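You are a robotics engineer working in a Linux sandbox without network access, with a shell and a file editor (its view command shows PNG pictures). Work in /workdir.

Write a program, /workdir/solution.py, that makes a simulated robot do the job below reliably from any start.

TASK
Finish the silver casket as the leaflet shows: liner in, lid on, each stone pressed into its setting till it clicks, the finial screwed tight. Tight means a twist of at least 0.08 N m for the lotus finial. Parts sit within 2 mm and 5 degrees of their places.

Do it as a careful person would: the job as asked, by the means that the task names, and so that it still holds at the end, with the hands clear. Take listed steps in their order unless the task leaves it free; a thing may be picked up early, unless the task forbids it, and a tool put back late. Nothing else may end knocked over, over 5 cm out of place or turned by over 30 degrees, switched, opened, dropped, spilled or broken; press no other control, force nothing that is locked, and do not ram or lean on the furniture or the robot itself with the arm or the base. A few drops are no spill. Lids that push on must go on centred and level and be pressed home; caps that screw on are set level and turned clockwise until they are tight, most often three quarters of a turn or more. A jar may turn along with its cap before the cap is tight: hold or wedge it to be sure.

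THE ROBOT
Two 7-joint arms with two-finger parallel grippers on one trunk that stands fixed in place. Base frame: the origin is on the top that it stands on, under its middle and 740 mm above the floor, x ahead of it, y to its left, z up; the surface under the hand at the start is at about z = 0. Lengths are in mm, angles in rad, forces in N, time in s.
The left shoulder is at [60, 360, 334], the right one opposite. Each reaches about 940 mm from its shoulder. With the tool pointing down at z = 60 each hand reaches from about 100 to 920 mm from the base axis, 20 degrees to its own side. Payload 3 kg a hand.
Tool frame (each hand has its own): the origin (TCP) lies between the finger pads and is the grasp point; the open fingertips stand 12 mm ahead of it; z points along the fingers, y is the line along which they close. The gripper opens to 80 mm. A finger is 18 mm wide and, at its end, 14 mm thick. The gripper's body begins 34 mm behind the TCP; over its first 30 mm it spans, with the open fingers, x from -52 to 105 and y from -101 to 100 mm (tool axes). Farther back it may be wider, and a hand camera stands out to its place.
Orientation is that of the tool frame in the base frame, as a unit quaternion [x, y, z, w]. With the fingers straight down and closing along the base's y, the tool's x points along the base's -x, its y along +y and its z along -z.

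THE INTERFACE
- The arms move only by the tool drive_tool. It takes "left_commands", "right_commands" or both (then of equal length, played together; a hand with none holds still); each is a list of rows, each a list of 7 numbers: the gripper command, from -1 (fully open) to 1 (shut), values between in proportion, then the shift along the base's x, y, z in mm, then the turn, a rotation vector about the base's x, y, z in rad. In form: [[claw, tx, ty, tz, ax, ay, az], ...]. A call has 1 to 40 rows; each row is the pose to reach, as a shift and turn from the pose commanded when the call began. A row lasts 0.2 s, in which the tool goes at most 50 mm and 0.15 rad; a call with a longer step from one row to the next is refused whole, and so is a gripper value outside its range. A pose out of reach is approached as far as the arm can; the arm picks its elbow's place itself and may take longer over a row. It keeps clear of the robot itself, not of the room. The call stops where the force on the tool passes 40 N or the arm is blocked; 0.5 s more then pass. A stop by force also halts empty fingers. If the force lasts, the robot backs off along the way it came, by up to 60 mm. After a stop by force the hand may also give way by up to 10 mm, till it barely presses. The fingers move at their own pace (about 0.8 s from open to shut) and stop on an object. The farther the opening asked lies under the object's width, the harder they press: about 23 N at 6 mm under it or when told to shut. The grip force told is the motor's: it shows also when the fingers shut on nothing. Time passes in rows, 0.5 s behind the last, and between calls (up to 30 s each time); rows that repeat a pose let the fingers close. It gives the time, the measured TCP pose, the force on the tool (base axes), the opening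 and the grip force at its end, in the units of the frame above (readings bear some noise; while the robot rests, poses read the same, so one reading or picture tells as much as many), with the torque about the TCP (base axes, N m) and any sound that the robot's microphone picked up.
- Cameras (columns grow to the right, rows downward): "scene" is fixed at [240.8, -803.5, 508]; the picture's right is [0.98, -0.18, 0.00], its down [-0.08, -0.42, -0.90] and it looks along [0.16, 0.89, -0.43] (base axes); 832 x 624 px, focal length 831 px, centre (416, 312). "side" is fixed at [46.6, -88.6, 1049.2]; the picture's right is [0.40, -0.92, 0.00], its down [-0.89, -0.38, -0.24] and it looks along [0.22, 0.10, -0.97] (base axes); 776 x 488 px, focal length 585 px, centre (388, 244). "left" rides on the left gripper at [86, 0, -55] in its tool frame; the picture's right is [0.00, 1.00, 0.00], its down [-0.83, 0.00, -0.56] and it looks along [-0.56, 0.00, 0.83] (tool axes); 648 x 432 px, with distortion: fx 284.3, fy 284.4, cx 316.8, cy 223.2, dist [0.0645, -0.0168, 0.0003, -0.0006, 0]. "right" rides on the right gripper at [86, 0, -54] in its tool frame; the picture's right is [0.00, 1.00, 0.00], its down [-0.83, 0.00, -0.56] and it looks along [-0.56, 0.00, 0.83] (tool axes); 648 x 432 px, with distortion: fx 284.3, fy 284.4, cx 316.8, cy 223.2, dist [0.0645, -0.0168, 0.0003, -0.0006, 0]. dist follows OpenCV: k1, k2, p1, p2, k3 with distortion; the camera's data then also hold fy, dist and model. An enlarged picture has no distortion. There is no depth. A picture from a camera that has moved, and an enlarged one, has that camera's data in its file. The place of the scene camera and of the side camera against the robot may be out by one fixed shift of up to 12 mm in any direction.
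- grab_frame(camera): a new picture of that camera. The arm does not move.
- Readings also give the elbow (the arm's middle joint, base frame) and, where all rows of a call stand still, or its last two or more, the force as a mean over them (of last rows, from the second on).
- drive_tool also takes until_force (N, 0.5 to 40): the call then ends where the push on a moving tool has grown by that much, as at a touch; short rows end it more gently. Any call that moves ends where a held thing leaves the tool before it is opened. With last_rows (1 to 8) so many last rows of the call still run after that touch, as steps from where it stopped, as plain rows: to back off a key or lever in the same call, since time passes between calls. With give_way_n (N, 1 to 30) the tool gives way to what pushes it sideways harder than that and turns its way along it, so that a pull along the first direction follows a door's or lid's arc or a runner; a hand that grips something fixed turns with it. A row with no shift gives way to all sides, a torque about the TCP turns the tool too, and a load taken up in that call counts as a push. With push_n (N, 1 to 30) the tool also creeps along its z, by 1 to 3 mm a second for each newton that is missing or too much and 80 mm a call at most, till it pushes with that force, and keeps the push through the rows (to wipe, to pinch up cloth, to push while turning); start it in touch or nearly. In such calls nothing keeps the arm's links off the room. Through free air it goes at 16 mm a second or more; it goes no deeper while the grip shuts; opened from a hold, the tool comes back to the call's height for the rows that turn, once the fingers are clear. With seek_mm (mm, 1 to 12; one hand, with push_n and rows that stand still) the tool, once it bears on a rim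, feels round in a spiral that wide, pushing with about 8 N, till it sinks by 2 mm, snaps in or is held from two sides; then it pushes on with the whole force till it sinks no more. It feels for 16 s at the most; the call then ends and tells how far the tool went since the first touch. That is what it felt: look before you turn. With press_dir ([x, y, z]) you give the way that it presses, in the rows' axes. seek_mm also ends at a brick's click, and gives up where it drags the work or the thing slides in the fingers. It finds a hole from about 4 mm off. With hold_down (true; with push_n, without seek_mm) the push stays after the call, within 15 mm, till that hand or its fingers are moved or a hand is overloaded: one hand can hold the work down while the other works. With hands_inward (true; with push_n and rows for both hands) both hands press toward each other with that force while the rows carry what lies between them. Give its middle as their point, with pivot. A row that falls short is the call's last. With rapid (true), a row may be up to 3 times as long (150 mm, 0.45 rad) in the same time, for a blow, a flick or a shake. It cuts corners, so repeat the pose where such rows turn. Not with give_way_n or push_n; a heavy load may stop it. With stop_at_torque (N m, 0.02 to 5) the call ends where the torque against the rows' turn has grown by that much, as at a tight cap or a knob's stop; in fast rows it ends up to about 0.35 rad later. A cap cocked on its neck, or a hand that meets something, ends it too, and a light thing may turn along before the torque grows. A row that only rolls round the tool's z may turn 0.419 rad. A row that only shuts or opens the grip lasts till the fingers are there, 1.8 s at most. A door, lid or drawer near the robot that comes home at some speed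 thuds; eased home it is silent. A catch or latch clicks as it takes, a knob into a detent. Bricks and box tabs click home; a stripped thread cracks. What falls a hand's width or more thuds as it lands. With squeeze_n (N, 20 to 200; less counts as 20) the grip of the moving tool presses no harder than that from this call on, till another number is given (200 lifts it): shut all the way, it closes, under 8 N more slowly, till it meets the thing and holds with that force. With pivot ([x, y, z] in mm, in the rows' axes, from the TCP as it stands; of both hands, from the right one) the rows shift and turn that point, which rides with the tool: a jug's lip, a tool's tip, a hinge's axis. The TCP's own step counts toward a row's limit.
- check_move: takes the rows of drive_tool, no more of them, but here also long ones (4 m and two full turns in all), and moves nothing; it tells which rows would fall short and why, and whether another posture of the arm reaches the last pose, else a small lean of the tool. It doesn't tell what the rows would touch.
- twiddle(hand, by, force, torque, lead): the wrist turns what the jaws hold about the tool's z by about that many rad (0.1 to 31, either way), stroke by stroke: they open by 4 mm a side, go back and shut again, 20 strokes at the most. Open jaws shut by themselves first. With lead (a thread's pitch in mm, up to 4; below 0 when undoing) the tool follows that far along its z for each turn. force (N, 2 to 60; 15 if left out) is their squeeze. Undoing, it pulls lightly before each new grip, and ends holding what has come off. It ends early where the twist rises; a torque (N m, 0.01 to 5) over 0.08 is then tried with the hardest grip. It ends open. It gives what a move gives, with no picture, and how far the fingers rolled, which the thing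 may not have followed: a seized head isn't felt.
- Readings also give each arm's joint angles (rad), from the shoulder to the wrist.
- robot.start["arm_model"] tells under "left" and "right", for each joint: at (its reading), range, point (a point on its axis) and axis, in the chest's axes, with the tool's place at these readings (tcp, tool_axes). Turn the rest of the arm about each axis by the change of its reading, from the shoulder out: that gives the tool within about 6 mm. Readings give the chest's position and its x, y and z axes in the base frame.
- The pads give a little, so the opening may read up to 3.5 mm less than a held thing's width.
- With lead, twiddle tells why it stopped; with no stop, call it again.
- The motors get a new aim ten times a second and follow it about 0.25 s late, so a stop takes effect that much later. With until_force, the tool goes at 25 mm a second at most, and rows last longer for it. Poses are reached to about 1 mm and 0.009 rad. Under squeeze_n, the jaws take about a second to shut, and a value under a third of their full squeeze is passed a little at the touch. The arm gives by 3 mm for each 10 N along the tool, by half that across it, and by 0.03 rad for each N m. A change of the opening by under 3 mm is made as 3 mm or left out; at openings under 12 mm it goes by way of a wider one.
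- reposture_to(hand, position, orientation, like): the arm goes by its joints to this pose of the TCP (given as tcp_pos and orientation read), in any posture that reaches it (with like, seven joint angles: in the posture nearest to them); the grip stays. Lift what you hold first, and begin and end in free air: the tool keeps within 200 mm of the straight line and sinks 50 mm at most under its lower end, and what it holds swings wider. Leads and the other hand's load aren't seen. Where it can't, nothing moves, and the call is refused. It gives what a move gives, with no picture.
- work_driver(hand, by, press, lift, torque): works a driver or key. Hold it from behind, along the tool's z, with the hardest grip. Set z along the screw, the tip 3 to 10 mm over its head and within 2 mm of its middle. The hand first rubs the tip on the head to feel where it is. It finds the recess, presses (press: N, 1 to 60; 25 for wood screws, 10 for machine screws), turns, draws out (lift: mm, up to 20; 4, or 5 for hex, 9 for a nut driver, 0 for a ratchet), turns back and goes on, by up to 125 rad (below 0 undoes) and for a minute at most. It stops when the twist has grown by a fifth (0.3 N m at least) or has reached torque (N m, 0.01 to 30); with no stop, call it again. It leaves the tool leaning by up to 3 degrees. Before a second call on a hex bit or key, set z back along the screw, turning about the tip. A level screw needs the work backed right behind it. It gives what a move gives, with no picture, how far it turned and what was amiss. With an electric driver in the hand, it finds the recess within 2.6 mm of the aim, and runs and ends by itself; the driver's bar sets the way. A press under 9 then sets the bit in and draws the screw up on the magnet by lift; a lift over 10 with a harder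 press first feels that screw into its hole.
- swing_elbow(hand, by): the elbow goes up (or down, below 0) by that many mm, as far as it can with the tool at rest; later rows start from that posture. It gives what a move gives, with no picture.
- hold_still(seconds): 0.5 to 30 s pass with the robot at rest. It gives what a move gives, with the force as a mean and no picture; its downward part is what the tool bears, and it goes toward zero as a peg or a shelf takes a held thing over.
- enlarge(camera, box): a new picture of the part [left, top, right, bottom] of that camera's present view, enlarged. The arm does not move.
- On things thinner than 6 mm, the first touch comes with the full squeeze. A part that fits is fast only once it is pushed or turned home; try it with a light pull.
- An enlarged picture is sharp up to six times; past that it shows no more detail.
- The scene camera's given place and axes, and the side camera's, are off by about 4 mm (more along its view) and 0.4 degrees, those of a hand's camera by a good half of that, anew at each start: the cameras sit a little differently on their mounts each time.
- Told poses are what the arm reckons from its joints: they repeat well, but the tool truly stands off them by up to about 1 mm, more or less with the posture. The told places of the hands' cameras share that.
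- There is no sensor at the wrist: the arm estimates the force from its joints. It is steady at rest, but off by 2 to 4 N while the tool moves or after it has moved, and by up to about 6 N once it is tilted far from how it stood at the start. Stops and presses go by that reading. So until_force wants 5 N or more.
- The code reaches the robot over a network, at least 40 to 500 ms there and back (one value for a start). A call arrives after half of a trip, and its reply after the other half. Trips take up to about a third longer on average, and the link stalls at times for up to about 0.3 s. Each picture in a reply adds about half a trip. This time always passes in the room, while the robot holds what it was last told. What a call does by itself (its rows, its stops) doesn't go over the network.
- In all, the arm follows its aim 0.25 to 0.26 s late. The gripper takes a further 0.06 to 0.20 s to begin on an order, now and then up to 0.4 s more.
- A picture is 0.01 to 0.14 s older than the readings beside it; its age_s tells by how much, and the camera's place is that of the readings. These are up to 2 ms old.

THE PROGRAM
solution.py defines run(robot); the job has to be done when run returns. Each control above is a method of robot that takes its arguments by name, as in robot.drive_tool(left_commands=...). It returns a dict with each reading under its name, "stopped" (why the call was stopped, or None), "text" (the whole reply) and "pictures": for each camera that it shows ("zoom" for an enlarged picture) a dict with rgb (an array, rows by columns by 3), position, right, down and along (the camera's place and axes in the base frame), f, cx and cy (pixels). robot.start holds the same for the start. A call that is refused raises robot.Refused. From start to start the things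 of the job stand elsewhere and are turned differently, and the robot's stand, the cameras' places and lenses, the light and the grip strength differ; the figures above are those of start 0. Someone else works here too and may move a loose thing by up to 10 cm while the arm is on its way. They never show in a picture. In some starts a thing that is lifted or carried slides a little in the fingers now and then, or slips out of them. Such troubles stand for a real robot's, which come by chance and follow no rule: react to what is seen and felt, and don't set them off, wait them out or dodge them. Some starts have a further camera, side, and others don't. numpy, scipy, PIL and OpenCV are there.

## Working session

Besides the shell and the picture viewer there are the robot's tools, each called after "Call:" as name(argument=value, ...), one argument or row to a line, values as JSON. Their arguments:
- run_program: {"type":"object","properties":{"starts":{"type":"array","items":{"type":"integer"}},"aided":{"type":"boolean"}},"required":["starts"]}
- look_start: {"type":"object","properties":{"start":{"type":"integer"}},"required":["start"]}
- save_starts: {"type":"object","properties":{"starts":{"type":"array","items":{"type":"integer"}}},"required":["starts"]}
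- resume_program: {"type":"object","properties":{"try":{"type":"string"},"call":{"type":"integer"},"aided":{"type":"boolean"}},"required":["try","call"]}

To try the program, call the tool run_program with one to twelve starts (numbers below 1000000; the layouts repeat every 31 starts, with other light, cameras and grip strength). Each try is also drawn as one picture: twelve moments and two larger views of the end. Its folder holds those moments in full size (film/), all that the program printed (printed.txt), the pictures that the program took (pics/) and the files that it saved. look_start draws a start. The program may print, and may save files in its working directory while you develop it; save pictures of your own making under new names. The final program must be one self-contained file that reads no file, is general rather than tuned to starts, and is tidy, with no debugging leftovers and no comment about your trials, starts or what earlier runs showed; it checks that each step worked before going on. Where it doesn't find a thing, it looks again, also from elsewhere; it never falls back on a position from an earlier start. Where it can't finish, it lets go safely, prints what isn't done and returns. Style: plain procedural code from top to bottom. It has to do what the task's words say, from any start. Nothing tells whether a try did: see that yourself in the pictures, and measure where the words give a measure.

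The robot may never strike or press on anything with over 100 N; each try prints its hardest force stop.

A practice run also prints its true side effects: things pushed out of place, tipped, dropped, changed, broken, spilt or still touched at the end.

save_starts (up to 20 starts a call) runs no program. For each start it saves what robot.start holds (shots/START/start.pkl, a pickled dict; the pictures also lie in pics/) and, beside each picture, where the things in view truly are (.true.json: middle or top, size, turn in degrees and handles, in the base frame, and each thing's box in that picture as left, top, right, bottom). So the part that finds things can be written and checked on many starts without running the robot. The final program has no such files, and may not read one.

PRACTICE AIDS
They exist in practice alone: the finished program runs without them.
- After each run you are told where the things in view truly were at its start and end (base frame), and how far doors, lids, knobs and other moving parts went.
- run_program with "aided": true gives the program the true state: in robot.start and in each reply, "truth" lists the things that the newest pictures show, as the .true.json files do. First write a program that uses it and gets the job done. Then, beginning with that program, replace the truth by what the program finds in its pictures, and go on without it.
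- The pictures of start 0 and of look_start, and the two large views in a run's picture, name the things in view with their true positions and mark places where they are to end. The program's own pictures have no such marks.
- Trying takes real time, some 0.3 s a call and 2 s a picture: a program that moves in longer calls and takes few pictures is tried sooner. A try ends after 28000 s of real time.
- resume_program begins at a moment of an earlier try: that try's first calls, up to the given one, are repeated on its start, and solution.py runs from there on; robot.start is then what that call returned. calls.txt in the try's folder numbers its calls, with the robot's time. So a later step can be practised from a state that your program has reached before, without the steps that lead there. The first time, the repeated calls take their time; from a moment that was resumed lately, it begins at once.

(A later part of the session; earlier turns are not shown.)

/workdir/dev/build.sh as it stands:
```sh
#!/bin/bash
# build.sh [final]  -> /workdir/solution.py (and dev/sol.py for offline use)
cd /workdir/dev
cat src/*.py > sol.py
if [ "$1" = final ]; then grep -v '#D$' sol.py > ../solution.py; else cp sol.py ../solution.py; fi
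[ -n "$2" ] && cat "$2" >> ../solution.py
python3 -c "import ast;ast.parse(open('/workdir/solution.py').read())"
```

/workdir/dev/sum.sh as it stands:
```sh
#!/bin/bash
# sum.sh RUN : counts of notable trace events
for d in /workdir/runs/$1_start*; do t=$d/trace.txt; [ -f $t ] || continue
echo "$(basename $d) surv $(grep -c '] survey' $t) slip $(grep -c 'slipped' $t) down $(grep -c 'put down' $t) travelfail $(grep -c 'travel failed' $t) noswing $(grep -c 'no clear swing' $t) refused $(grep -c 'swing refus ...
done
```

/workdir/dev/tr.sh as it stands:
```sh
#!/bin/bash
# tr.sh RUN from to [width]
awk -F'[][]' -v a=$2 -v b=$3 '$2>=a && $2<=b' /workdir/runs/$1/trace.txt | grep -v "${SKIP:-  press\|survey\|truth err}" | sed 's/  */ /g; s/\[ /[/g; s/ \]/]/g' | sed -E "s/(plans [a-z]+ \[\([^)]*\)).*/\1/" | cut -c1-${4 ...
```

Call:
run_program(
  starts=[56,57,54,49,51,52],
  aided=true,
)

```text
start 56: the program ran to its end; ended at 389 s after 193 calls; force stops 0; side effects: none; picture: runs/046_start56/film.png
truly, at the start (base frame, mm): velvet liner middle [401.0, 204.0, 14.0], turned -93.0 degrees; casket lid middle [322.0, 333.0, 16.0], turned 180.0 degrees; oval turquoise middle [213.0, 290.0, 6.0], turned -113.0 degrees; oval turquoise middle [424.0, 95.0, 6.0], turned -167.0 degrees; square amethyst middle [360.0, 112.0, 5.0], turned 155.0 degrees; square amethyst middle [93.0, -113.0, 5.0], turned 81.0 degrees; round garnet middle [26.0, 91.0, 5.0], turned 37.0 degrees; round garnet middle [150.0, 130.0, 5.0], turned -116.0 degrees; round garnet middle [354.0, 80.0, 5.0], turned 33.0 degrees; round garnet middle [352.0, -138.0, 5.0], turned -96.0 degrees; lotus finial middle [240.0, -96.0, 19.0], turned 165.0 degrees; leaflet middle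 [583.0, 240.0, 133.0], turned -91.0 degrees; hand file middle [309.0, 684.0, 8.0], turned 8.0 degrees; leaflet middle [594.0, 830.0, 133.0], turned -90.0 degrees
truly, at the end (base frame, mm): velvet liner middle [401.0, 204.0, 14.0], turned -93.0 degrees; casket lid middle [322.0, 333.0, 16.0], turned 180.0 degrees; oval turquoise middle [213.0, 290.0, 6.0], turned -113.0 degrees; oval turquoise middle [424.0, 95.0, 6.0], turned -167.0 degrees; square amethyst middle [360.0, 112.0, 5.0], turned 155.0 degrees; square amethyst middle [93.0, -113.0, 5.0], turned 81.0 degrees; round garnet middle [26.0, 91.0, 5.0], turned 37.0 degrees; round garnet middle [150.0, 130.0, 5.0], turned -116.0 degrees; round garnet middle [354.0, 80.0, 5.0], turned 33.0 degrees; round garnet middle [352.0, -138.0, 5.0], turned -96.0 degrees; lotus finial middle [240.0, -96.0, 19.0], turned 165.0 degrees; file tray middle [130.0, 790.0, 7.0], turned -90.0 degrees; hand file middle [309.0, 684.0, 8.0], turned 8.0 degrees

start 57: the program ran to its end; ended at 319 s after 170 calls; force stops 0; side effects: none; picture: runs/046_start57/film.png
truly, at the start (base frame, mm): velvet liner middle [103.0, 109.0, 14.0], turned 64.0 degrees; casket lid middle [250.0, 366.0, 16.0], turned 0.0 degrees; oval turquoise middle [419.0, -135.0, 6.0], turned -147.0 degrees; oval turquoise middle [393.0, -13.0, 6.0], turned -20.0 degrees; square amethyst middle [418.0, 25.0, 5.0], turned 50.0 degrees; square amethyst middle [258.0, 192.0, 5.0], turned -101.0 degrees; round garnet middle [186.0, -216.0, 5.0], turned 72.0 degrees; round garnet middle [337.0, -236.0, 5.0], turned -15.0 degrees; round garnet middle [263.0, -139.0, 13.0], turned -88.0 degrees; round garnet middle [375.0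, 123.0, 5.0], turned 88.0 degrees; lotus finial middle [139.0, -59.0, 10.0], turned 122.0 degrees; leaflet middle [575.0, 159.0, 133.0], turned -97.0 degrees; leaflet middle [564.0, -510.0, 133.0], turned -90.0 degrees; teal-stone link middle [353.0, -342.0, 25.0], turned -90.0 degrees; teal-stone link middle [293.0, -342.0, 25.0], turned -90.0 degrees; link rest middle [290.0, -342.0, 7.0], turned -90.0 degrees
truly, at the end (base frame, mm): velvet liner middle [103.0, 109.0, 14.0], turned 64.0 degrees; casket lid middle [250.0, 366.0, 16.0], turned 0.0 degrees; oval turquoise middle [419.0, -135.0, 6.0], turned -147.0 degrees; oval turquoise middle [393.0, -13.0, 6.0], turned -20.0 degrees; square amethyst middle [418.0, 25.0, 5.0], turned 50.0 degrees; square amethyst middle [258.0, 192.0, 5.0], turned -101.0 degrees; round garnet middle [186.0, -216.0, 5.0], turned 72.0 degrees; round garnet middle [337.0, -236.0, 5.0], turned -15.0 degrees; round garnet middle [263.0, -139.0, 13.0], turned -88.0 degrees; round garnet middle [375.0, 123.0, 5.0], turned 88.0 degrees; lotus finial middle [139.0, -59.0, 10.0], turned 122.0 degrees; file tray middle [130.0, 690.0, 7.0], turned -90.0 degrees

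start 54: the program ran to its end; ended at 304 s after 171 calls; force stops 0; side effects: none; picture: runs/046_start54/film.png
truly, at the start (base frame, mm): velvet liner middle [315.0, 245.0, 14.0], turned 173.0 degrees; casket lid middle [235.0, 357.0, 16.0], turned 13.0 degrees; oval turquoise middle [254.0, -193.0, 14.0], turned -156.0 degrees; oval turquoise middle [130.0, -173.0, 6.0], turned -7.0 degrees; square amethyst middle [185.0, -237.0, 5.0], turned 60.0 degrees; square amethyst middle [403.0, 67.0, 5.0], turned 12.0 degrees; round garnet middle [424.0, 30.0, 5.0], turned 151.0 degrees; round garnet middle [401.0, -32.0, 5.0], turned 23.0 degrees; round garnet middle [313.0, -115.0, 13.0], turned -141.0 degrees; round garnet middle [375.0, 24.0, 5.0], turned -160.0 degrees; lotus finial middle [166.0, -54.0, 11.0], turned 152.0 degrees; leaflet middle [566.0, 20.0, 133.0], turned -88.0 degrees; leaflet middle [564.0, -510.0, 133.0], turned -90.0 degrees; teal-stone link middle [353.0, -342.0, 25.0], turned -90.0 degrees; silver casket middle [263.0, 60.0, 32.0], turned -90.0 degrees; teal-stone link middle [293.0, -342.0, 25.0], turned -90.0 degrees
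truly, at the end (base frame, mm): velvet liner middle [315.0, 245.0, 14.0], turned 173.0 degrees; casket lid middle [235.0, 357.0, 16.0], turned 13.0 degrees; oval turquoise middle [254.0, -193.0, 14.0], turned -156.0 degrees; oval turquoise middle [130.0, -173.0, 6.0], turned -7.0 degrees; square amethyst middle [185.0, -237.0, 5.0], turned 60.0 degrees; square amethyst middle [403.0, 67.0, 5.0], turned 12.0 degrees; round garnet middle [424.0, 30.0, 5.0], turned 151.0 degrees; round garnet middle [401.0, -32.0, 5.0], turned 23.0 degrees; round garnet middle [313.0, -115.0, 13.0], turned -141.0 degrees; round garnet middle [375.0, 24.0, 5.0], turned -160.0 degrees; lotus finial middle [166.0, -54.0, 11.0], turned 152.0 degrees; file tray middle [130.0, 690.0, 7.0], turned -90.0 degrees

start 49: the program ran to its end; ended at 382 s after 194 calls; force stops 0; side effects: none; picture: runs/046_start49/film.png
truly, at the start (base frame, mm): velvet liner middle [337.0, 210.0, 14.0], turned -104.0 degrees; casket lid middle [231.0, 372.0, 16.0], turned 12.0 degrees; oval turquoise middle [172.0, -179.0, 6.0], turned 37.0 degrees; oval turquoise middle [362.0, -6.0, 14.0], turned -107.0 degrees; square amethyst middle [310.0, 86.0, 5.0], turned -79.0 degrees; square amethyst middle [176.0, 280.0, 5.0], turned -25.0 degrees; round garnet middle [295.0, -225.0, 5.0], turned 174.0 degrees; round garnet middle [413.0, -122.0, 5.0], turned -94.0 degrees; round garnet middle [409.0, -181.0, 5.0], turned -10.0 degrees; round garnet middle [226.0, -125.0, 13.0], turned -103.0 degrees; lotus finial middle [307.0, -49.0, 19.0], turned -56.0 degrees; leaflet middle [500.0, 170.0, 133.0], turned -89.0 degrees; leaflet middle [514.0, -460.0, 133.0], turned -90.0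 degrees; teal-stone link middle [303.0, -292.0, 25.0], turned -90.0 degrees; teal-stone link middle [243.0, -292.0, 25.0], turned -90.0 degrees; link rest middle [240.0, -292.0, 7.0], turned -90.0 degrees
truly, at the end (base frame, mm): velvet liner middle [337.0, 210.0, 14.0], turned -104.0 degrees; casket lid middle [231.0, 372.0, 16.0], turned 12.0 degrees; oval turquoise middle [172.0, -179.0, 6.0], turned 37.0 degrees; oval turquoise middle [362.0, -6.0, 14.0], turned -107.0 degrees; square amethyst middle [310.0, 86.0, 5.0], turned -79.0 degrees; square amethyst middle [176.0, 280.0, 5.0], turned -25.0 degrees; round garnet middle [295.0, -225.0, 5.0], turned 174.0 degrees; round garnet middle [413.0, -122.0, 5.0], turned -94.0 degrees; round garnet middle [409.0, -181.0, 5.0], turned -10.0 degrees; round garnet middle [226.0, -125.0, 13.0], turned -103.0 degrees; lotus finial middle [307.0, -49.0, 19.0], turned -56.0 degrees; sorting board middle [288.0, -61.0, 4.0], turned -92.0 degrees; teal-stone link middle [303.0, -292.0, 25.0], turned -90.0 degrees; teal-stone link middle [243.0, -292.0, 25.0], turned -90.0 degrees; link rest middle [240.0, -292.0, 7.0], turned -90.0 degrees; leaflet middle [500.0, 170.0, 133.0], turned -89.0 degrees

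start 51: the program ran to its end; ended at 333 s after 168 calls; force stops 0; side effects: none; picture: runs/046_start51/film.png
truly, at the start (base frame, mm): velvet liner middle [164.0, 190.0, 14.0], turned 70.0 degrees; casket lid middle [401.0, 262.0, 16.0], turned -52.0 degrees; oval turquoise middle [301.0, 136.0, 6.0], turned -155.0 degrees; oval turquoise middle [123.0, -46.0, 6.0], turned -37.0 degrees; square amethyst middle [112.0, -136.0, 5.0], turned 14.0 degrees; square amethyst middle [142.0, 70.0, 5.0], turned -143.0 degrees; round garnet middle [256.0, -291.0, 5.0], turned 108.0 degrees; round garnet middle [318.0, -274.0, 5.0], turned -90.0 degrees; round garnet middle [141.0, -4.0, 5.0], turned 175.0 degrees; round garnet middle [88.0, -94.0, 5.0], turned -163.0 degrees; lotus finial middle [218.0, -306.0, 11.0], turned -75.0 degrees; leaflet middle [542.0, -43.0, 133.0], turned -89.0 degrees; teal-stone link middle [353.0, -392.0, 25.0], turned -90.0 degrees; teal-stone link middle [293.0, -392.0, 25.0], turned -90.0 degrees; leaflet middle [564.0, -560.0, 133.0], turned -90.0 degrees; link rest middle [290.0, -392.0, 7.0], turned -90.0 degrees
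truly, at the end (base frame, mm): velvet liner middle [164.0, 190.0, 14.0], turned 70.0 degrees; casket lid middle [401.0, 262.0, 16.0], turned -52.0 degrees; oval turquoise middle [301.0, 136.0, 6.0], turned -155.0 degrees; oval turquoise middle [123.0, -46.0, 6.0], turned -37.0 degrees; square amethyst middle [112.0, -136.0, 5.0], turned 14.0 degrees; square amethyst middle [142.0, 70.0, 5.0], turned -143.0 degrees; round garnet middle [256.0, -291.0, 5.0], turned 108.0 degrees; round garnet middle [318.0, -274.0, 5.0], turned -90.0 degrees; round garnet middle [141.0, -4.0, 5.0], turned 175.0 degrees; round garnet middle [88.0, -94.0, 5.0], turned -163.0 degrees; lotus finial middle [218.0, -306.0, 11.0], turned -75.0 degrees; leaflet middle [542.0, -43.0, 133.0], turned -89.0 degrees; silver casket middle [263.0, 10.0, 32.0], turned -90.0 degrees; sorting board middle [283.0, -175.0, 4.0], turned -90.0 degrees

start 52: the program ran to its end; ended at 324 s after 185 calls; force stops 0; side effects: none; picture: runs/046_start52/film.png
truly, at the start (base frame, mm): velvet liner middle [379.0, 175.0, 14.0], turned 174.0 degrees; casket lid middle [386.0, 377.0, 16.0], turned -22.0 degrees; oval turquoise middle [383.0, -224.0, 6.0], turned -108.0 degrees; oval turquoise middle [35.0, -107.0, 6.0], turned -131.0 degrees; square amethyst middle [123.0, 101.0, 5.0], turned -18.0 degrees; square amethyst middle [427.0, -211.0, 5.0], turned 148.0 degrees; round garnet middle [374.0, 70.0, 5.0], turned 33.0 degrees; round garnet middle [377.0, -118.0, 13.0], turned 68.0 degrees; round garnet middle [292.0, -263.0, 5.0], turned -131.0 degrees; round garnet middle [173.0, -2.0, 5.0], turned -140.0 degrees; lotus finial middle [173.0, -250.0, 11.0], turned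 -130.0 degrees; leaflet middle [578.0, 19.0, 133.0], turned -95.0 degrees; leaflet middle [564.0, -510.0, 133.0], turned -90.0 degrees; teal-stone link middle [353.0, -342.0, 25.0], turned -90.0 degrees; teal-stone link middle [293.0, -342.0, 25.0], turned -90.0 degrees; link rest middle [290.0, -342.0, 7.0], turned -90.0 degrees
truly, at the end (base frame, mm): velvet liner middle [379.0, 175.0, 14.0], turned 174.0 degrees; casket lid middle [386.0, 377.0, 16.0], turned -22.0 degrees; oval turquoise middle [383.0, -224.0, 6.0], turned -108.0 degrees; oval turquoise middle [35.0, -107.0, 6.0], turned -131.0 degrees; square amethyst middle [123.0, 101.0, 5.0], turned -18.0 degrees; square amethyst middle [427.0, -211.0, 5.0], turned 148.0 degrees; round garnet middle [374.0, 70.0, 5.0], turned 33.0 degrees; round garnet middle [377.0, -118.0, 13.0], turned 68.0 degrees; round garnet middle [292.0, -263.0, 5.0], turned -131.0 degrees; round garnet middle [173.0, -2.0, 5.0], turned -140.0 degrees; lotus finial middle [173.0, -250.0, 11.0], turned -130.0 degrees; file tray middle [130.0, 690.0, 7.0], turned -90.0 degrees
```

```bash
cd /workdir/runs; for s in 56 57 54 49 51 52; do echo == $s; grep "SPOT\|PARK\|VIEW" 046_start$s/trace.txt | sed 's/  */ /g' | awk '/SPOT/{printf "\n%s %s %s c%s %s ", $3,$4,$5,$6,$7} /PARK|VIEW/{printf "%s %s", $2, $3}'; echo; done; ../dev/sum.sh 046
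```

```text
== 56

garnet 223 594 c9 left VIEW left
finial 271 500 c7 left VIEW left
garnet 54 -134 c5 left PARKED 
finial -18 -171 c16 left VIEW left
finial -32 228 c23 None 
garnet 100 -156 c5 left PARKED 
finial -5 155 c17 right PARKED 
finial 1 225 c20 left VIEW left
finial 25 148 c8 right PARKED 
finial 84 -176 c16 left VIEW left
finial 175 273 c25 right PARKED 
finial 178 -240 c25 left VIEW left
garnet -6 -221 c10 left VIEW left
finial 138 241 c12 right PARKED 
== 57

garnet 223 594 cNone None 
garnet 271 500 c11 left VIEW left
finial 242 296 c8 left PARKED 
garnet 191 236 c3 right PARKED 
finial 4 -178 c17 left PARKED 
finial 317 355 c21 left PARKED 
garnet 209 268 c6 right PARKED 
finial 227 -249 c17 left PARKED 
garnet 131 -218 c7 left VIEW left
garnet 290 -279 c5 left VIEW left
finial 73 -93 c14 left PARKED 
garnet -10 481 cNone None 
finial -29 497 cNone None 
garnet 24 -110 c5 left PARKED 
== 54

garnet 223 594 cNone None 
finial 271 500 c24 left VIEW left
finial 186 -132 c20 left VIEW left
garnet 132 213 c7 right PARKED 
finial 269 488 c20 left PARKED 
garnet 60 -124 c5 left VIEW left
garnet -8 -168 c7 left VIEW left
finial 133 -229 c9 left PARKED 
garnet 54 146 c2 right VIEW right
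garnet 155 -188 c7 left VIEW left
finial 219 273 c16 right PARKED 
finial 50 -190 c20 left VIEW left
finial 298 454 c17 left PARKED 
finial 187 173 c17 right PARKED 
== 49

garnet 223 594 cNone left VIEW left
garnet 271 500 c7 left VIEW left
finial 49 95 c8 right PARKED 
garnet 154 251 c11 right PARKED 
finial 138 -209 c17 None 
garnet 45 -217 c9 right PARKED 
garnet 17 512 cNone None 
garnet 117 520 c22 left PARKED 
garnet 284 -238 c7 left PARKED 
finial 66 -163 c15 left PARKED 
finial 181 422 cNone None 
finial -8 191 c17 right VIEW right
garnet 10 530 cNone None 
finial 71 172 c16 right VIEW right
== 51

garnet 223 594 cNone None 
garnet 271 500 cNone left PARKED 
garnet 215 163 c2 right PARKED 
garnet 171 -118 c2 left PARKED 
finial 174 -423 cNone None 
garnet 110 234 c15 right PARKED 
garnet 139 -162 c2 left PARKED 
garnet 270 205 c1 right VIEW right
garnet 55 -221 c9 right PARKED 
finial 277 342 c7 right VIEW right
garnet 340 -291 c3 left VIEW left
garnet 193 405 c12 right PARKED 
finial 68 119 c9 right PARKED 
garnet 33 -77 c7 left VIEW left
== 52

finial 223 594 cNone None 
finial 271 500 c26 left VIEW left
finial 69 -113 c14 left PARKED 
garnet 247 -260 c7 left PARKED 
garnet 305 389 c5 right PARKED 
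finial 35 92 c8 right PARKED 
garnet 235 263 c3 right PARKED 
garnet 179 499 c36 None 
finial 166 210 c12 right VIEW right
garnet 145 -224 c9 right VIEW right
finial 190 -342 cNone None 
garnet 80 -221 c9 right VIEW right
garnet 263 -201 c6 left VIEW left
garnet 154 -159 c4 left PARKED 
046_start49 surv 1 slip 0 down 0 travelfail 7 noswing 3 refused 8 short 0 pressF 0 blocked 0 None 0 slid>1.6 0 thud 0 pop 0 maxpress 
046_start51 surv 1 slip 0 down 0 travelfail 0 noswing 6 refused 0 short 2 pressF 0 blocked 0 None 0 slid>1.6 0 thud 0 pop 0 maxpress 
046_start52 surv 1 slip 0 down 0 travelfail 4 noswing 10 refused 2 short 2 pressF 0 blocked 0 None 0 slid>1.6 0 thud 0 pop 0 maxpress 
046_start54 surv 1 slip 0 down 0 travelfail 1 noswing 4 refused 0 short 0 pressF 0 blocked 0 None 0 slid>1.6 0 thud 0 pop 0 maxpress 
046_start56 surv 1 slip 0 down 0 travelfail 5 noswing 7 refused 0 short 2 pressF 0 blocked 0 None 0 slid>1.6 0 thud 0 pop 0 maxpress 
046_start57 surv 1 slip 0 down 0 travelfail 2 noswing 7 refused 2 short 0 pressF 0 blocked 0 None 0 slid>1.6 0 thud 0 pop 0 maxpress 
```

```bash
cd /workdir/dev; ./build.sh dev
```

```text
(no output)
```

Call:
run_program(
  starts=[60,61,62,63,64,65,66,67],
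  aided=true,
)

```text
start 60: the program ran to its end; ended at 1711 s after 1196 calls; force stops 1, the hardest at 40 N; side effects: none; picture: runs/047_start60/film.png
truly, at the start (base frame, mm): velvet liner middle [132.0, 50.0, 14.0], turned -107.0 degrees; casket lid middle [333.0, 319.0, 16.0], turned -84.0 degrees; oval turquoise middle [133.0, 165.0, 6.0], turned 15.0 degrees; oval turquoise middle [239.0, -218.0, 6.0], turned 17.0 degrees; square amethyst middle [367.0, 78.0, 5.0], turned 156.0 degrees; square amethyst middle [90.0, -123.0, 5.0], turned -96.0 degrees; round garnet middle [27.0, -99.0, 5.0], turned -108.0 degrees; round garnet middle [193.0, -149.0, 6.0], turned 58.0 degrees; round garnet middle [357.0, 118.0, 5.0], turned 75.0 degrees; round garnet middle [418.0, -224.0, 5.0], turned -96.0 degrees; lotus finial middle [293.0, 208.0, 11.0], turned 65.0 degrees; leaflet middle [570.0, 47.0, 133.0], turned -74.0 degrees; leaflet middle [594.0, 730.0, 133.0], turned -90.0 degrees; hand file middle [309.0, 584.0, 8.0], turned 8.0 degrees; silver casket middle [263.0, 60.0, 32.0], turned -90.0 degrees; sorting board middle [301.0, -135.0, 4.0], turned -97.0 degrees
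truly, at the end (base frame, mm): velvet liner middle [262.0, 59.0, 30.0], turned -90.0 degrees; casket lid middle [263.0, 60.0, 62.0], turned -89.0 degrees; oval turquoise middle [262.0, 91.0, 62.0], turned -91.0 degrees; oval turquoise middle [263.0, 29.0, 62.0], turned 92.0 degrees; square amethyst middle [291.0, 61.0, 61.0], turned -179.0 degrees; square amethyst middle [235.0, 60.0, 61.0], turned -179.0 degrees; round garnet middle [291.0, 107.0, 61.0], turned -161.0 degrees; round garnet middle [233.0, 106.0, 61.0], turned 44.0 degrees; round garnet middle [292.0, 15.0, 61.0], turned -138.0 degrees; round garnet middle [234.0, 14.0, 61.0], turned -72.0 degrees; lotus finial middle [263.0, 60.0, 87.0], turned -36.0 degrees; silver casket middle [263.0, 60.0, 32.0], turned -90.0 degrees; sorting board middle [301.0, -135.0, 4.0], turned -97.0 degrees; leaflet middle [570.0, 47.0, 133.0], turned -74.0 degrees; teal-stone link middle [293.0, -342.0, 25.0], turned -90.0 degrees; teal-stone link middle [233.0, -342.0, 25.0], turned -90.0 degrees

start 61: the program ran to its end; ended at 1595 s after 1069 calls; force stops 0; side effects: none; picture: runs/047_start61/film.png
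truly, at the start (base frame, mm): velvet liner middle [215.0, 178.0, 14.0], turned 164.0 degrees; casket lid middle [207.0, 346.0, 16.0], turned 133.0 degrees; oval turquoise middle [92.0, 14.0, 6.0], turned 86.0 degrees; oval turquoise middle [160.0, -287.0, 6.0], turned 123.0 degrees; square amethyst middle [259.0, -126.0, 13.0], turned 39.0 degrees; square amethyst middle [175.0, -116.0, 13.0], turned 147.0 degrees; round garnet middle [218.0, -321.0, 5.0], turned 58.0 degrees; round garnet middle [320.0, -40.0, 5.0], turned -165.0 degrees; round garnet middle [250.0, -270.0, 5.0], turned -28.0 degrees; round garnet middle [124.0, 114.0, 5.0], turned -23.0 degrees; lotus finial middle [260.0, -316.0, 11.0], turned 80.0 degrees; leaflet middle [466.0, -50.0, 133.0], turned -96.0 degrees; teal-stone link middle [303.0, -392.0, 25.0], turned -90.0 degrees; teal-stone link middle [243.0, -392.0, 25.0], turned -90.0 degrees; leaflet middle [514.0, -560.0, 133.0], turned -90.0 degrees; link rest middle [240.0, -392.0, 7.0], turned -90.0 degrees
truly, at the end (base frame, mm): velvet liner middle [213.0, 10.0, 30.0], turned -91.0 degrees; casket lid middle [213.0, 10.0, 62.0], turned 90.0 degrees; oval turquoise middle [213.0, 41.0, 62.0], turned -91.0 degrees; oval turquoise middle [213.0, -21.0, 62.0], turned 90.0 degrees; square amethyst middle [241.0, 9.0, 61.0], turned 90.0 degrees; square amethyst middle [185.0, 10.0, 61.0], turned 90.0 degrees; round garnet middle [184.0, 56.0, 61.0], turned 126.0 degrees; round garnet middle [242.0, -37.0, 61.0], turned 127.0 degrees; round garnet middle [184.0, -36.0, 61.0], turned -70.0 degrees; round garnet middle [242.0, 55.0, 61.0], turned -4.0 degrees; lotus finial middle [213.0, 10.0, 87.0], turned 72.0 degrees; silver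 casket middle [213.0, 10.0, 32.0], turned -91.0 degrees; sorting board middle [194.0, -159.0, 4.0], turned -92.0 degrees; leaflet middle [466.0, -50.0, 133.0], turned -96.0 degrees; teal-stone link middle [243.0, -392.0, 25.0], turned -90.0 degrees; teal-stone link middle [183.0, -392.0, 25.0], turned -90.0 degrees

start 62: the program ran to its end; ended at 1723 s after 1154 calls; force stops 0; side effects: none; picture: runs/047_start62/film.png
truly, at the start (base frame, mm): velvet liner middle [398.0, 268.0, 14.0], turned -57.0 degrees; casket lid middle [68.0, 142.0, 16.0], turned 178.0 degrees; oval turquoise middle [261.0, -146.0, 14.0], turned -81.0 degrees; oval turquoise middle [335.0, -256.0, 5.0], turned -69.0 degrees; square amethyst middle [92.0, -72.0, 5.0], turned -76.0 degrees; square amethyst middle [365.0, -56.0, 5.0], turned -150.0 degrees; round garnet middle [411.0, 11.0, 5.0], turned 170.0 degrees; round garnet middle [370.0, -3.0, 5.0], turned 136.0 degrees; round garnet middle [154.0, 54.0, 5.0], turned 59.0 degrees; round garnet middle [176.0, -38.0, 5.0], turned 106.0 degrees; lotus finial middle [138.0, -94.0, 11.0], turned 11.0 degrees; leaflet middle [583.0, -44.0, 133.0], turned -84.0 degrees; leaflet middle [564.0, -560.0, 133.0], turned -90.0 degrees; teal-stone link middle [353.0, -392.0, 25.0], turned -90.0 degrees
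truly, at the end (base frame, mm): velvet liner middle [264.0, 11.0, 30.0], turned -90.0 degrees; casket lid middle [263.0, 11.0, 62.0], turned 91.0 degrees; oval turquoise middle [264.0, -20.0, 62.0], turned -89.0 degrees; oval turquoise middle [263.0, 42.0, 62.0], turned 89.0 degrees; square amethyst middle [235.0, 10.0, 61.0], turned -89.0 degrees; square amethyst middle [291.0, 11.0, 61.0], turned 1.0 degrees; round garnet middle [234.0, 56.0, 61.0], turned -61.0 degrees; round garnet middle [235.0, -36.0, 61.0], turned -45.0 degrees; round garnet middle [293.0, -35.0, 61.0], turned -119.0 degrees; round garnet middle [292.0, 57.0, 61.0], turned 52.0 degrees; lotus finial middle [263.0, 11.0, 87.0], turned 129.0 degrees; silver casket middle [263.0, 10.0, 32.0], turned -90.0 degrees; sorting board middle [295.0, -162.0, 4.0], turned -90.0 degrees; leaflet middle [583.0, -44.0, 133.0], turned -84.0 degrees; teal-stone link middle [293.0, -392.0, 25.0], turned -90.0 degrees; teal-stone link middle [233.0, -392.0, 25.0], turned -90.0 degrees

start 63: the program ran to its end; ended at 1840 s after 1073 calls; force stops 0; side effects: none; picture: runs/047_start63/film.png
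truly, at the start (base frame, mm): velvet liner middle [119.0, 74.0, 14.0], turned -109.0 degrees; casket lid middle [261.0, 318.0, 16.0], turned 21.0 degrees; oval turquoise middle [225.0, 191.0, 6.0], turned 123.0 degrees; oval turquoise middle [403.0, -29.0, 6.0], turned 19.0 degrees; square amethyst middle [360.0, -12.0, 5.0], turned -127.0 degrees; square amethyst middle [202.0, -249.0, 5.0], turned 152.0 degrees; round garnet middle [171.0, -158.0, 5.0], turned -102.0 degrees; round garnet middle [100.0, -200.0, 5.0], turned -137.0 degrees; round garnet middle [145.0, -34.0, 5.0], turned -135.0 degrees; round garnet middle [275.0, 160.0, 5.0], turned -81.0 degrees; lotus finial middle [122.0, -83.0, 11.0], turned -52.0 degrees; leaflet middle [587.0, 121.0, 133.0], turned -86.0 degrees; leaflet middle [564.0, -510.0, 133.0], turned -90.0 degrees; silver casket middle [263.0, 60.0, 32.0], turned -90.0 degrees; teal-stone link middle [353.0, -342.0, 25.0], turned -90.0 degrees
truly, at the end (base frame, mm): velvet liner middle [262.0, 61.0, 30.0], turned 90.0 degrees; casket lid middle [262.0, 61.0, 62.0], turned 91.0 degrees; oval turquoise middle [263.0, 30.0, 62.0], turned 91.0 degrees; oval turquoise middle [262.0, 92.0, 62.0], turned 90.0 degrees; square amethyst middle [234.0, 60.0, 61.0], turned -89.0 degrees; square amethyst middle [290.0, 61.0, 61.0], turned -89.0 degrees; round garnet middle [292.0, 15.0, 61.0], turned -110.0 degrees; round garnet middle [234.0, 14.0, 61.0], turned -109.0 degrees; round garnet middle [233.0, 106.0, 61.0], turned -158.0 degrees; round garnet middle [291.0, 107.0, 61.0], turned 61.0 degrees; lotus finial middle [262.0, 61.0, 87.0], turned -180.0 degrees; silver casket middle [262.0, 61.0, 32.0], turned -90.0 degrees;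 sorting board middle [283.0, -125.0, 4.0], turned -90.0 degrees; leaflet middle [587.0, 121.0, 133.0], turned -86.0 degrees; teal-stone link middle [293.0, -342.0, 25.0], turned -90.0 degrees; teal-stone link middle [233.0, -342.0, 25.0], turned -90.0 degrees

start 64: the program ran to its end; ended at 1322 s after 931 calls; force stops 0; side effects: none; picture: runs/047_start64/film.png
truly, at the start (base frame, mm): velvet liner middle [376.0, 171.0, 14.0], turned 105.0 degrees; casket lid middle [376.0, 370.0, 16.0], turned -76.0 degrees; oval turquoise middle [86.0, 75.0, 6.0], turned -163.0 degrees; oval turquoise middle [384.0, 31.0, 6.0], turned 135.0 degrees; square amethyst middle [338.0, -108.0, 13.0], turned -100.0 degrees; square amethyst middle [472.0, -191.0, 5.0], turned -96.0 degrees; round garnet middle [86.0, -189.0, 5.0], turned 106.0 degrees; round garnet middle [412.0, -27.0, 5.0], turned -154.0 degrees; round garnet middle [232.0, -145.0, 13.0], turned 75.0 degrees; round garnet middle [141.0, 77.0, 5.0], turned -82.0 degrees; lotus finial middle [265.0, 183.0, 11.0], turned -116.0 degrees; leaflet middle [575.0, 110.0, 133.0], turned -84.0 degrees; teal-stone link middle [353.0, -342.0, 25.0], turned -90.0 degrees; leaflet middle [564.0, -510.0, 133.0], turned -90.0 degrees; sorting board middle [288.0, -134.0, 4.0], turned -90.0 degrees; teal-stone link middle [293.0, -342.0, 25.0], turned -90.0 degrees
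truly, at the end (base frame, mm): velvet liner middle [264.0, 59.0, 30.0], turned -90.0 degrees; casket lid middle [263.0, 59.0, 62.0], turned -89.0 degrees; oval turquoise middle [264.0, 28.0, 62.0], turned -89.0 degrees; oval turquoise middle [263.0, 90.0, 62.0], turned 91.0 degrees; square amethyst middle [291.0, 60.0, 61.0], turned 1.0 degrees; square amethyst middle [235.0, 59.0, 61.0], turned 0.0 degrees; round garnet middle [235.0, 13.0, 61.0], turned 95.0 degrees; round garnet middle [233.0, 105.0, 61.0], turned -161.0 degrees; round garnet middle [293.0, 14.0, 61.0], turned -22.0 degrees; round garnet middle [291.0, 106.0, 61.0], turned -23.0 degrees; lotus finial middle [263.0, 59.0, 87.0], turned -129.0 degrees; silver casket middle [263.0, 60.0, 32.0], turned -90.0 degrees; sorting board middle [288.0, -134.0, 4.0], turned -90.0 degrees; leaflet middle [575.0, 110.0, 133.0], turned -84.0 degrees; teal-stone link middle [293.0, -342.0, 25.0], turned -90.0 degrees; teal-stone link middle [233.0, -342.0, 25.0], turned -90.0 degrees

start 65: the program ran to its end; ended at 1711 s after 926 calls; force stops 0; side effects: none; picture: runs/047_start65/film.png
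truly, at the start (base frame, mm): velvet liner middle [270.0, 268.0, 14.0], turned -26.0 degrees; casket lid middle [311.0, 413.0, 16.0], turned 83.0 degrees; oval turquoise middle [250.0, -210.0, 6.0], turned -156.0 degrees; oval turquoise middle [309.0, 74.0, 6.0], turned -86.0 degrees; square amethyst middle [352.0, 89.0, 5.0], turned 28.0 degrees; square amethyst middle [60.0, 117.0, 5.0], turned -94.0 degrees; round garnet middle [384.0, 23.0, 5.0], turned 119.0 degrees; round garnet middle [214.0, -202.0, 5.0], turned 44.0 degrees; round garnet middle [80.0, 220.0, 5.0], turned 176.0 degrees; round garnet middle [14.0, -153.0, 5.0], turned -42.0 degrees; lotus finial middle [359.0, -98.0, 11.0], turned 168.0 degrees; leaflet middle [547.0, 113.0, 133.0], turned -81.0 degrees; sorting board middle [233.0, -75.0, 4.0], turned -90.0 degrees; teal-stone link middle [303.0, -292.0, 25.0], turned -90.0 degrees; silver casket middle [213.0, 110.0, 32.0], turned -90.0 degrees; teal-stone link middle [243.0, -292.0, 25.0], turned -90.0 degrees
truly, at the end (base frame, mm): velvet liner middle [212.0, 110.0, 30.0], turned 90.0 degrees; casket lid middle [213.0, 110.0, 62.0], turned 91.0 degrees; oval turquoise middle [213.0, 79.0, 62.0], turned 89.0 degrees; oval turquoise middle [212.0, 141.0, 62.0], turned 91.0 degrees; square amethyst middle [241.0, 110.0, 61.0], turned 0.0 degrees; square amethyst middle [185.0, 109.0, 61.0], turned -179.0 degrees; round garnet middle [183.0, 155.0, 61.0], turned -161.0 degrees; round garnet middle [184.0, 63.0, 61.0], turned -17.0 degrees; round garnet middle [242.0, 64.0, 61.0], turned 33.0 degrees; round garnet middle [241.0, 156.0, 61.0], turned 108.0 degrees; lotus finial middle [213.0, 110.0, 87.0], turned -83.0 degrees;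 silver casket middle [213.0, 110.0, 32.0], turned -90.0 degrees; sorting board middle [233.0, -75.0, 4.0], turned -90.0 degrees; leaflet middle [547.0, 113.0, 133.0], turned -81.0 degrees; teal-stone link middle [243.0, -292.0, 25.0], turned -90.0 degrees; teal-stone link middle [183.0, -292.0, 25.0], turned -90.0 degrees

start 66: the program ran to its end; ended at 1507 s after 919 calls; force stops 0; side effects: none; picture: runs/047_start66/film.png
truly, at the start (base frame, mm): velvet liner middle [161.0, 211.0, 14.0], turned 25.0 degrees; casket lid middle [361.0, 348.0, 16.0], turned 116.0 degrees; oval turquoise middle [334.0, -130.0, 14.0], turned 129.0 degrees; oval turquoise middle [215.0, -94.0, 6.0], turned 83.0 degrees; square amethyst middle [408.0, 58.0, 5.0], turned 54.0 degrees; square amethyst middle [295.0, 199.0, 5.0], turned 18.0 degrees; round garnet middle [312.0, -243.0, 5.0], turned 152.0 degrees; round garnet middle [125.0, -152.0, 5.0], turned 48.0 degrees; round garnet middle [120.0, 77.0, 5.0], turned 167.0 degrees; round garnet middle [81.0, -109.0, 5.0], turned -138.0 degrees; lotus finial middle [153.0, 12.0, 10.0], turned 40.0 degrees; leaflet middle [587.0, 151.0, 133.0], turned -93.0 degrees; sorting board middle [377.0, -124.0, 4.0], turned -90.0 degrees; teal-stone link middle [353.0, -342.0, 25.0], turned -90.0 degrees; teal-stone link middle [293.0, -342.0, 25.0], turned -90.0 degrees; link rest middle [290.0, -342.0, 7.0], turned -90.0 degrees
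truly, at the end (base frame, mm): velvet liner middle [263.0, 59.0, 30.0], turned -90.0 degrees; casket lid middle [263.0, 59.0, 62.0], turned -89.0 degrees; oval turquoise middle [264.0, 28.0, 62.0], turned 91.0 degrees; oval turquoise middle [263.0, 90.0, 62.0], turned -89.0 degrees; square amethyst middle [235.0, 59.0, 61.0], turned 91.0 degrees; square amethyst middle [291.0, 60.0, 61.0], turned 91.0 degrees; round garnet middle [293.0, 14.0, 61.0], turned 54.0 degrees; round garnet middle [235.0, 13.0, 61.0], turned -45.0 degrees; round garnet middle [292.0, 106.0, 61.0], turned 118.0 degrees; round garnet middle [234.0, 105.0, 61.0], turned -86.0 degrees; lotus finial middle [263.0, 59.0, 87.0], turned 149.0 degrees; silver casket middle [263.0, 59.0, 32.0], turned -90.0 degrees; sorting board middle [377.0, -124.0, 4.0], turned -90.0 degrees; leaflet middle [587.0, 151.0, 133.0], turned -93.0 degrees; teal-stone link middle [293.0, -342.0, 25.0], turned -90.0 degrees; teal-stone link middle [233.0, -342.0, 25.0], turned -90.0 degrees

start 67: the program ran to its end; ended at 1347 s after 902 calls; force stops 0; side effects: none; picture: runs/047_start67/film.png
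truly, at the start (base frame, mm): velvet liner middle [164.0, 159.0, 14.0], turned 35.0 degrees; casket lid middle [280.0, 299.0, 16.0], turned 11.0 degrees; oval turquoise middle [380.0, 101.0, 6.0], turned 61.0 degrees; oval turquoise middle [219.0, -175.0, 14.0], turned -10.0 degrees; square amethyst middle [330.0, 6.0, 5.0], turned 153.0 degrees; square amethyst middle [91.0, -80.0, 5.0], turned 23.0 degrees; round garnet middle [115.0, -148.0, 5.0], turned 129.0 degrees; round garnet middle [283.0, -302.0, 5.0], turned -128.0 degrees; round garnet middle [327.0, -82.0, 5.0], turned -85.0 degrees; round garnet middle [372.0, -83.0, 5.0], turned 178.0 degrees; lotus finial middle [363.0, -251.0, 11.0], turned 54.0 degrees; leaflet middle [530.0, 25.0, 133.0], turned -96.0 degrees; leaflet middle [514.0, -560.0, 133.0], turned -90.0 degrees; teal-stone link middle [303.0, -392.0, 25.0], turned -90.0 degrees; teal-stone link middle [243.0, -392.0, 25.0], turned -90.0 degrees; link rest middle [240.0, -392.0, 7.0], turned -90.0 degrees
truly, at the end (base frame, mm): velvet liner middle [212.0, 9.0, 30.0], turned 90.0 degrees; casket lid middle [212.0, 9.0, 62.0], turned -89.0 degrees; oval turquoise middle [212.0, 40.0, 62.0], turned -86.0 degrees; oval turquoise middle [213.0, -22.0, 62.0], turned 91.0 degrees; square amethyst middle [240.0, 10.0, 61.0], turned -179.0 degrees; square amethyst middle [184.0, 9.0, 61.0], turned 91.0 degrees; round garnet middle [184.0, -37.0, 61.0], turned 89.0 degrees; round garnet middle [242.0, -36.0, 61.0], turned 109.0 degrees; round garnet middle [241.0, 56.0, 61.0], turned -157.0 degrees; round garnet middle [183.0, 55.0, 61.0], turned -59.0 degrees; lotus finial middle [212.0, 9.0, 87.0], turned 73.0 degrees; silver casket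 middle [212.0, 9.0, 32.0], turned -90.0 degrees; sorting board middle [242.0, -183.0, 4.0], turned -92.0 degrees; leaflet middle [530.0, 25.0, 133.0], turned -96.0 degrees; teal-stone link middle [183.0, -392.0, 25.0], turned -90.0 degrees; teal-stone link middle [243.0, -392.0, 25.0], turned -90.0 degrees
```

```bash
cd /workdir/dev; ./sum.sh 047; grep -h '!!' ../runs/047_start60/trace.txt | grep -v "snap" | cut -c1-170; ls ../runs/047_start60 | grep -v "fit_\|state_"; cat ../runs/047_start60/printed.txt | head
```

```text
047_start60 surv 2 slip 1 down 8 travelfail 0 noswing 1 refused 2 short 0 pressF 1 blocked 0 None 0 slid>1.6 0 thud 1 pop 0 maxpress 34.4
047_start61 surv 3 slip 1 down 7 travelfail 0 noswing 5 refused 0 short 0 pressF 0 blocked 0 None 1 slid>1.6 0 thud 0 pop 0 maxpress 15.3
047_start62 surv 2 slip 0 down 9 travelfail 2 noswing 4 refused 0 short 0 pressF 0 blocked 0 None 0 slid>1.6 0 thud 0 pop 0 maxpress 15.7
047_start63 surv 2 slip 1 down 8 travelfail 0 noswing 2 refused 1 short 0 pressF 0 blocked 0 None 0 slid>1.6 0 thud 0 pop 0 maxpress 15.5
047_start64 surv 2 slip 0 down 4 travelfail 3 noswing 3 refused 12 short 0 pressF 0 blocked 0 None 0 slid>1.6 0 thud 0 pop 0 maxpress 17.8
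047_start65 surv 1 slip 0 down 6 travelfail 1 noswing 2 refused 4 short 0 pressF 0 blocked 0 None 0 slid>1.6 0 thud 0 pop 0 maxpress 15.9
047_start66 surv 1 slip 0 down 5 travelfail 0 noswing 0 refused 2 short 0 pressF 0 blocked 0 None 0 slid>1.6 1 thud 0 pop 0 maxpress 17.1
047_start67 surv 2 slip 1 down 3 travelfail 0 noswing 2 refused 3 short 0 pressF 0 blocked 0 None 0 slid>1.6 0 thud 1 pop 0 maxpress 18.6
[105] !! drive_tool None stopped in row 1 (right hand): the force on the tool passed its limit at 40 N (the readings are from
[105] !! drive_tool None stopped in row 2 (right hand): the held thing left the tool; the commanded pose is now the measured 
[904] !! reposture_to thud stopped (right hand): the held thing left the tool; the commanded pose is now the measured one
calls.txt
film
film.png
pics
printed.txt
solution.py
trace.txt
```

```bash
cd /workdir/dev; SKIP=zzz ./tr.sh 047_start60 70 135 200; grep -n "" ../runs/047_start60/calls.txt | awk '{ for(i=1;i<=NF;i++) if ($i=="s" || $i=="s,") {t=$(i-1); break}; if (t>95 && t<112) print substr($0,1,260)}'; grep -n "pressed False" -B22 -A12 ../runs/047_start60/trace.txt | sed 's/  */ /g' | cut -c1-150
```

```text
[76] shape casket [263.4 60.72 0.49 90.07 0.26] [0.89]
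[76] truth err casket [0.29 0.77 -5.51] yaw 0.07 tilt 0
[76] plan liner [134. 50. 14.] ('r', 2.4, True, 162, 0, 0, 26)
[92] shape liner [130.89 50.78 0.42 72.52 0.38] [0.8]
[92] truth err liner [-1.02 0.76 0.42] yaw -0.48 tilt 0
[92] plan liner [130.98 50.76 14.42] ('r', 1.7, True, 163, 0, 0, 26)
[105] !! drive_tool None stopped in row 1 (right hand): the force on the tool passed its limit at 40 N (the readings are from
[105] gripped liner width 6.0 off [-0.23 0.26 0.18]
[105] !! drive_tool None stopped in row 2 (right hand): the held thing left the tool; the commanded pose is now the measured 
[118] shape casket [262.01 60.6 0.47 90. 0.18] [0.98]
[118] truth err casket [-0.91 0.59 -5.53] yaw 0.0 tilt 0
[118] shape liner [262.2 61.02 106.3 90.26 1.15] [0.67]
[118] in hand liner moved (tool axes) [1.19 0.16 0.58] [-0.26 -0.4 -0.04] 0.67 True
[132] box going down False [-0.42 -0.25 2.97] [-0.4 1.4 0.4]
73:73 100.6 s drive_tool
74:74 102.2 s drive_tool
75:75 103.3 s drive_tool
76:76 104.7 s drive_tool
77:77 105.3 s drive_tool
78:78 106.7 s drive_tool
79:79 106.9 s check_move
80:80 111.7 s drive_tool
55-[309] stone down [1. 0. 0.] [1.39 0.9 3.38] [-1. -3.6 7.3]
56-[318] stone down [-1. 0. 0.] [-0.21 0.2 3.58] [ 0. -2. 5.3]
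57-[328] stone down [0.5 0.87 0. ] [-0.01 0.5 3.48] [-1.9 -3. 6.7]
58-[337] stone down [-0.5 -0.87 0. ] [-0.31 -0.8 3.48] [-1.7 -1.5 5.6]
59-[343] stone down [-0.5 0.87 0. ] [-0.51 0.5 3.48] [-1.8 -1.7 6.3]
60-[352] stone down [ 0.5 -0.87 0. ] [ 0.49 -1.1 3.48] [-0.3 -1.6 8.2]
61-[361] stone down (0, 0, 0) [ 0.29 -0.1 3.38] [-1.5 -1. 7.4]
62-[374] press [ 0.6 -0.26 2.81] [ 0.3 -0.5 3.4]
63-[376] press [ 0.7 -0.26 2.81] [-0.5 -2.3 7.3]
64-[378] press [ 0.7 -0.16 2.71] [-1. -3.1 9.8]
65-[379] press [ 0.7 -0.16 2.71] [ 0.6 -1.1 11.1]
66-[381] press [ 0.7 -0.16 2.71] [ 0.4 -2. 13.4]
67-[382] press [ 0.6 -0.06 2.71] [-0.3 -3.1 15.7]
68-[384] press [ 0.6 -0.06 2.71] [-0.9 -1.1 17.3]
69-[386] press [ 0.7 -0.06 2.61] [-1.4 -2.3 19.8]
70-[387] press [ 0.7 -0.06 2.61] [-1.8 -3.5 22.4]
71-[389] press [ 0.7 -0.06 2.61] [ 0.2 -3.4 24.2]
72-[390] press [ 0.7 -0.06 2.61] [-0.6 -1.8 25.8]
73-[392] press [0.8 0.04 2.61] [-1. -2.8 28.3]
74-[393] press [0.8 0.04 2.51] [-1.4 -3.7 30.9]
75-[395] press [0.8 0.04 2.51] [-2.4 -2. 32.6]
76-[396] press [0.8 0.04 2.51] [-0.2 -2.2 34.4]
77:[396] pressed False [0.8 0.04 2.51] [-0.2 -2.2 34.4]
78-[405] gripped turquoise width 15.9 off [ 0.09 0.3 -0.22]
79-[408] ways down [(-2.9, 325, 272), (-2.9, 324, 273), (-1.9, 109, 146), (-1.9, 108, 145)] 4
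80-[421] put down [324.38 272.16 0. 19.92 0. ] tilt 0
81-[421] plan turquoise [324.38 272.16 5.5 ] ('r', 0.0, True, 20, 0, 0, 32)
82-[430] stone turquoise [322.65 271.55 0.33 -44.55 0.74] [(1, 41, 0.99), (176, 0, 0.7), (61, -25, 0.62), (1, 29, 0.99), (176, -11, 0.7)]
83-[430] truth err turquoise [-0.35 -0.52 -0.17] yaw 0.45 tilt 0
84-[430] plan turquoise [322.65 271.48 5.83] ('r', 1.6, True, 135, 0, 0, 32)
85-[446] stone turquoise [322.68 272.25 0.38 -44.53 0.54] [(1, 40, 0.98), (176, 2, 0.72), (88, -35, 0.46), (1, 28, 0.98), (176, -8, 0.72)]
86-[446] truth err turquoise [-0.35 0.29 -0.12] yaw 0.47 tilt 0
87-[446] plan turquoise [322.65 272.29 5.88] ('r', 0.4, True, 135, 0, 0, 32)
88-[459] gripped turquoise width 20.0 off [0.34 0.13 0.09]
89-[464] swivel right drive_tool [322.6 272.1 151. ] [ 0.71 0.7 0.56 1.64 -0.44 0.92 -0.94]
```

```bash
cd /workdir/dev; SKIP=zzz ./tr.sh 047_start60 215 305 200; grep -h "force on the tool passed" -B3 -A2 ../runs/03[5-9]_*/trace.txt ../runs/04*/trace.txt | sed 's/  */ /g' | cut -c1-170
```

```text
[216] stone turquoise [133.14 165.07 0.4 15.34 0.56] [(1, 40, 0.98), (177, 0, 0.69), (61, -19, 0.61), (1, 28, 0.98), (177, -10, 0.71)]
[216] truth err turquoise [0.18 0.05 -0.1] yaw 0.34 tilt 0
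[216] plan turquoise [133.18 165.05 5.9] ('r', 6.1, False, 105, -10, -10, 26)
[226] stone turquoise [133.11 165.2 0.38 15.2 0.05] [(0, 38, 0.98), (178, 4, 0.71), (58, -19, 0.58), (0, 27, 0.98), (178, -10, 0.69)]
[226] truth err turquoise [0.11 0.2 -0.12] yaw 0.2 tilt 0
[226] plan turquoise [133.11 165.2 5.88] ('r', 5.2, False, 105, -10, -10, 26)
[241] gripped turquoise width 14.0 off [-0.48 -0.02 0.25]
[244] ways down [(-2.9, 323, 275), (-2.6, 327, 273), (-2.4, 321, 271), (-1.1, 248, 261)] 4
[256] put down [323.49 272.1 0. 30.02 0.] tilt -10
[256] plan turquoise [323.49 272.1 5.5] ('r', 0.0, True, 30, 0, 0, 32)
[271] stone turquoise [323.27 271.86 0.37 29.57 0.62] [(1, 40, 0.99), (176, -2, 0.69), (80, -33, 0.49), (1, 28, 0.99), (176, -12, 0.69)]
[271] truth err turquoise [-0.67 -0.13 -0.14] yaw -0.43 tilt 0
[271] plan turquoise [323.33 271.87 5.86] ('r', 0.1, True, 30, 0, 0, 32)
[281] gripped turquoise width 20.0 off [0.19 0.34 -0.18]
[292] shape lid [261.8 61.36 46.29 90.21 0.07] [0.84]
[292] truth err lid [-0.18 0.36 0.29] yaw 0.21 tilt 0
[292] in hand turquoise slid -0.85
[303] stone down (0, 0, 0) [0.59 -0.5 3.18] [0.3 -2.3 6.7]
[1184] press [ 0.91 -1.21 1.78] [-0.6 2.1 30.5]
[1185] press [ 0.91 -1.31 1.68] [-1. 2.7 33.2]
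[1185] pressed False [ 0.91 -1.31 1.68] [-1. 2.7 33.2]
[1186] !! drive_tool snap stopped in row 3 (left hand): the force on the tool passed its limit at 49 N (the readings are from 
[1186] plan garnet [ 106. -206. 5.] ('l', 6.2, False, 30, 40, 40, 22)
[1205] stone garnet [ 108.71 -205.62 -0.45 5.15 0.41] [(0, 19, 0.97), (179, 3, 0.82), (90, -28, 0.55), (1, 6, 0.97), (179, -7, 0.82)]
--
[1252] stone garnet [ 106.24 -121.04 -0. -67.27 0.13] [(0, 25, 0.96), (176, 16, 0.84), (90, -8, 0.64), (0, 13, 0.96), (176, 7, 0.84)]
[1252] truth err garnet [-1.76 -1.05 -0. ] yaw 18.73 tilt 0
[1252] plan garnet [ 106.24 -121.05 5. ] ('l', 4.5, False, 255, 0, 0, 22)
[1272] !! drive_tool None stopped in row 1 (left hand): the force on the tool passed its limit at 40 N (the readings are from 
[1272] gripped garnet width 10.6 off [-0.54 -0.55 0.42]
[1276] ways down [(-1.4, 354, 48), (-1.4, 353, 48), (-1.3, 351, -14), (-1.3, 353, -14)] 4
--
[92] shape liner [130.89 50.78 0.42 72.52 0.38] [0.8]
[92] truth err liner [-1.02 0.76 0.42] yaw -0.48 tilt 0
[92] plan liner [130.98 50.76 14.42] ('r', 1.7, True, 163, 0, 0, 26)
[105] !! drive_tool None stopped in row 1 (right hand): the force on the tool passed its limit at 40 N (the readings are from
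[105] gripped liner width 6.0 off [-0.23 0.26 0.18]
[105] !! drive_tool None stopped in row 2 (right hand): the held thing left the tool; the commanded pose is now the measured 
```

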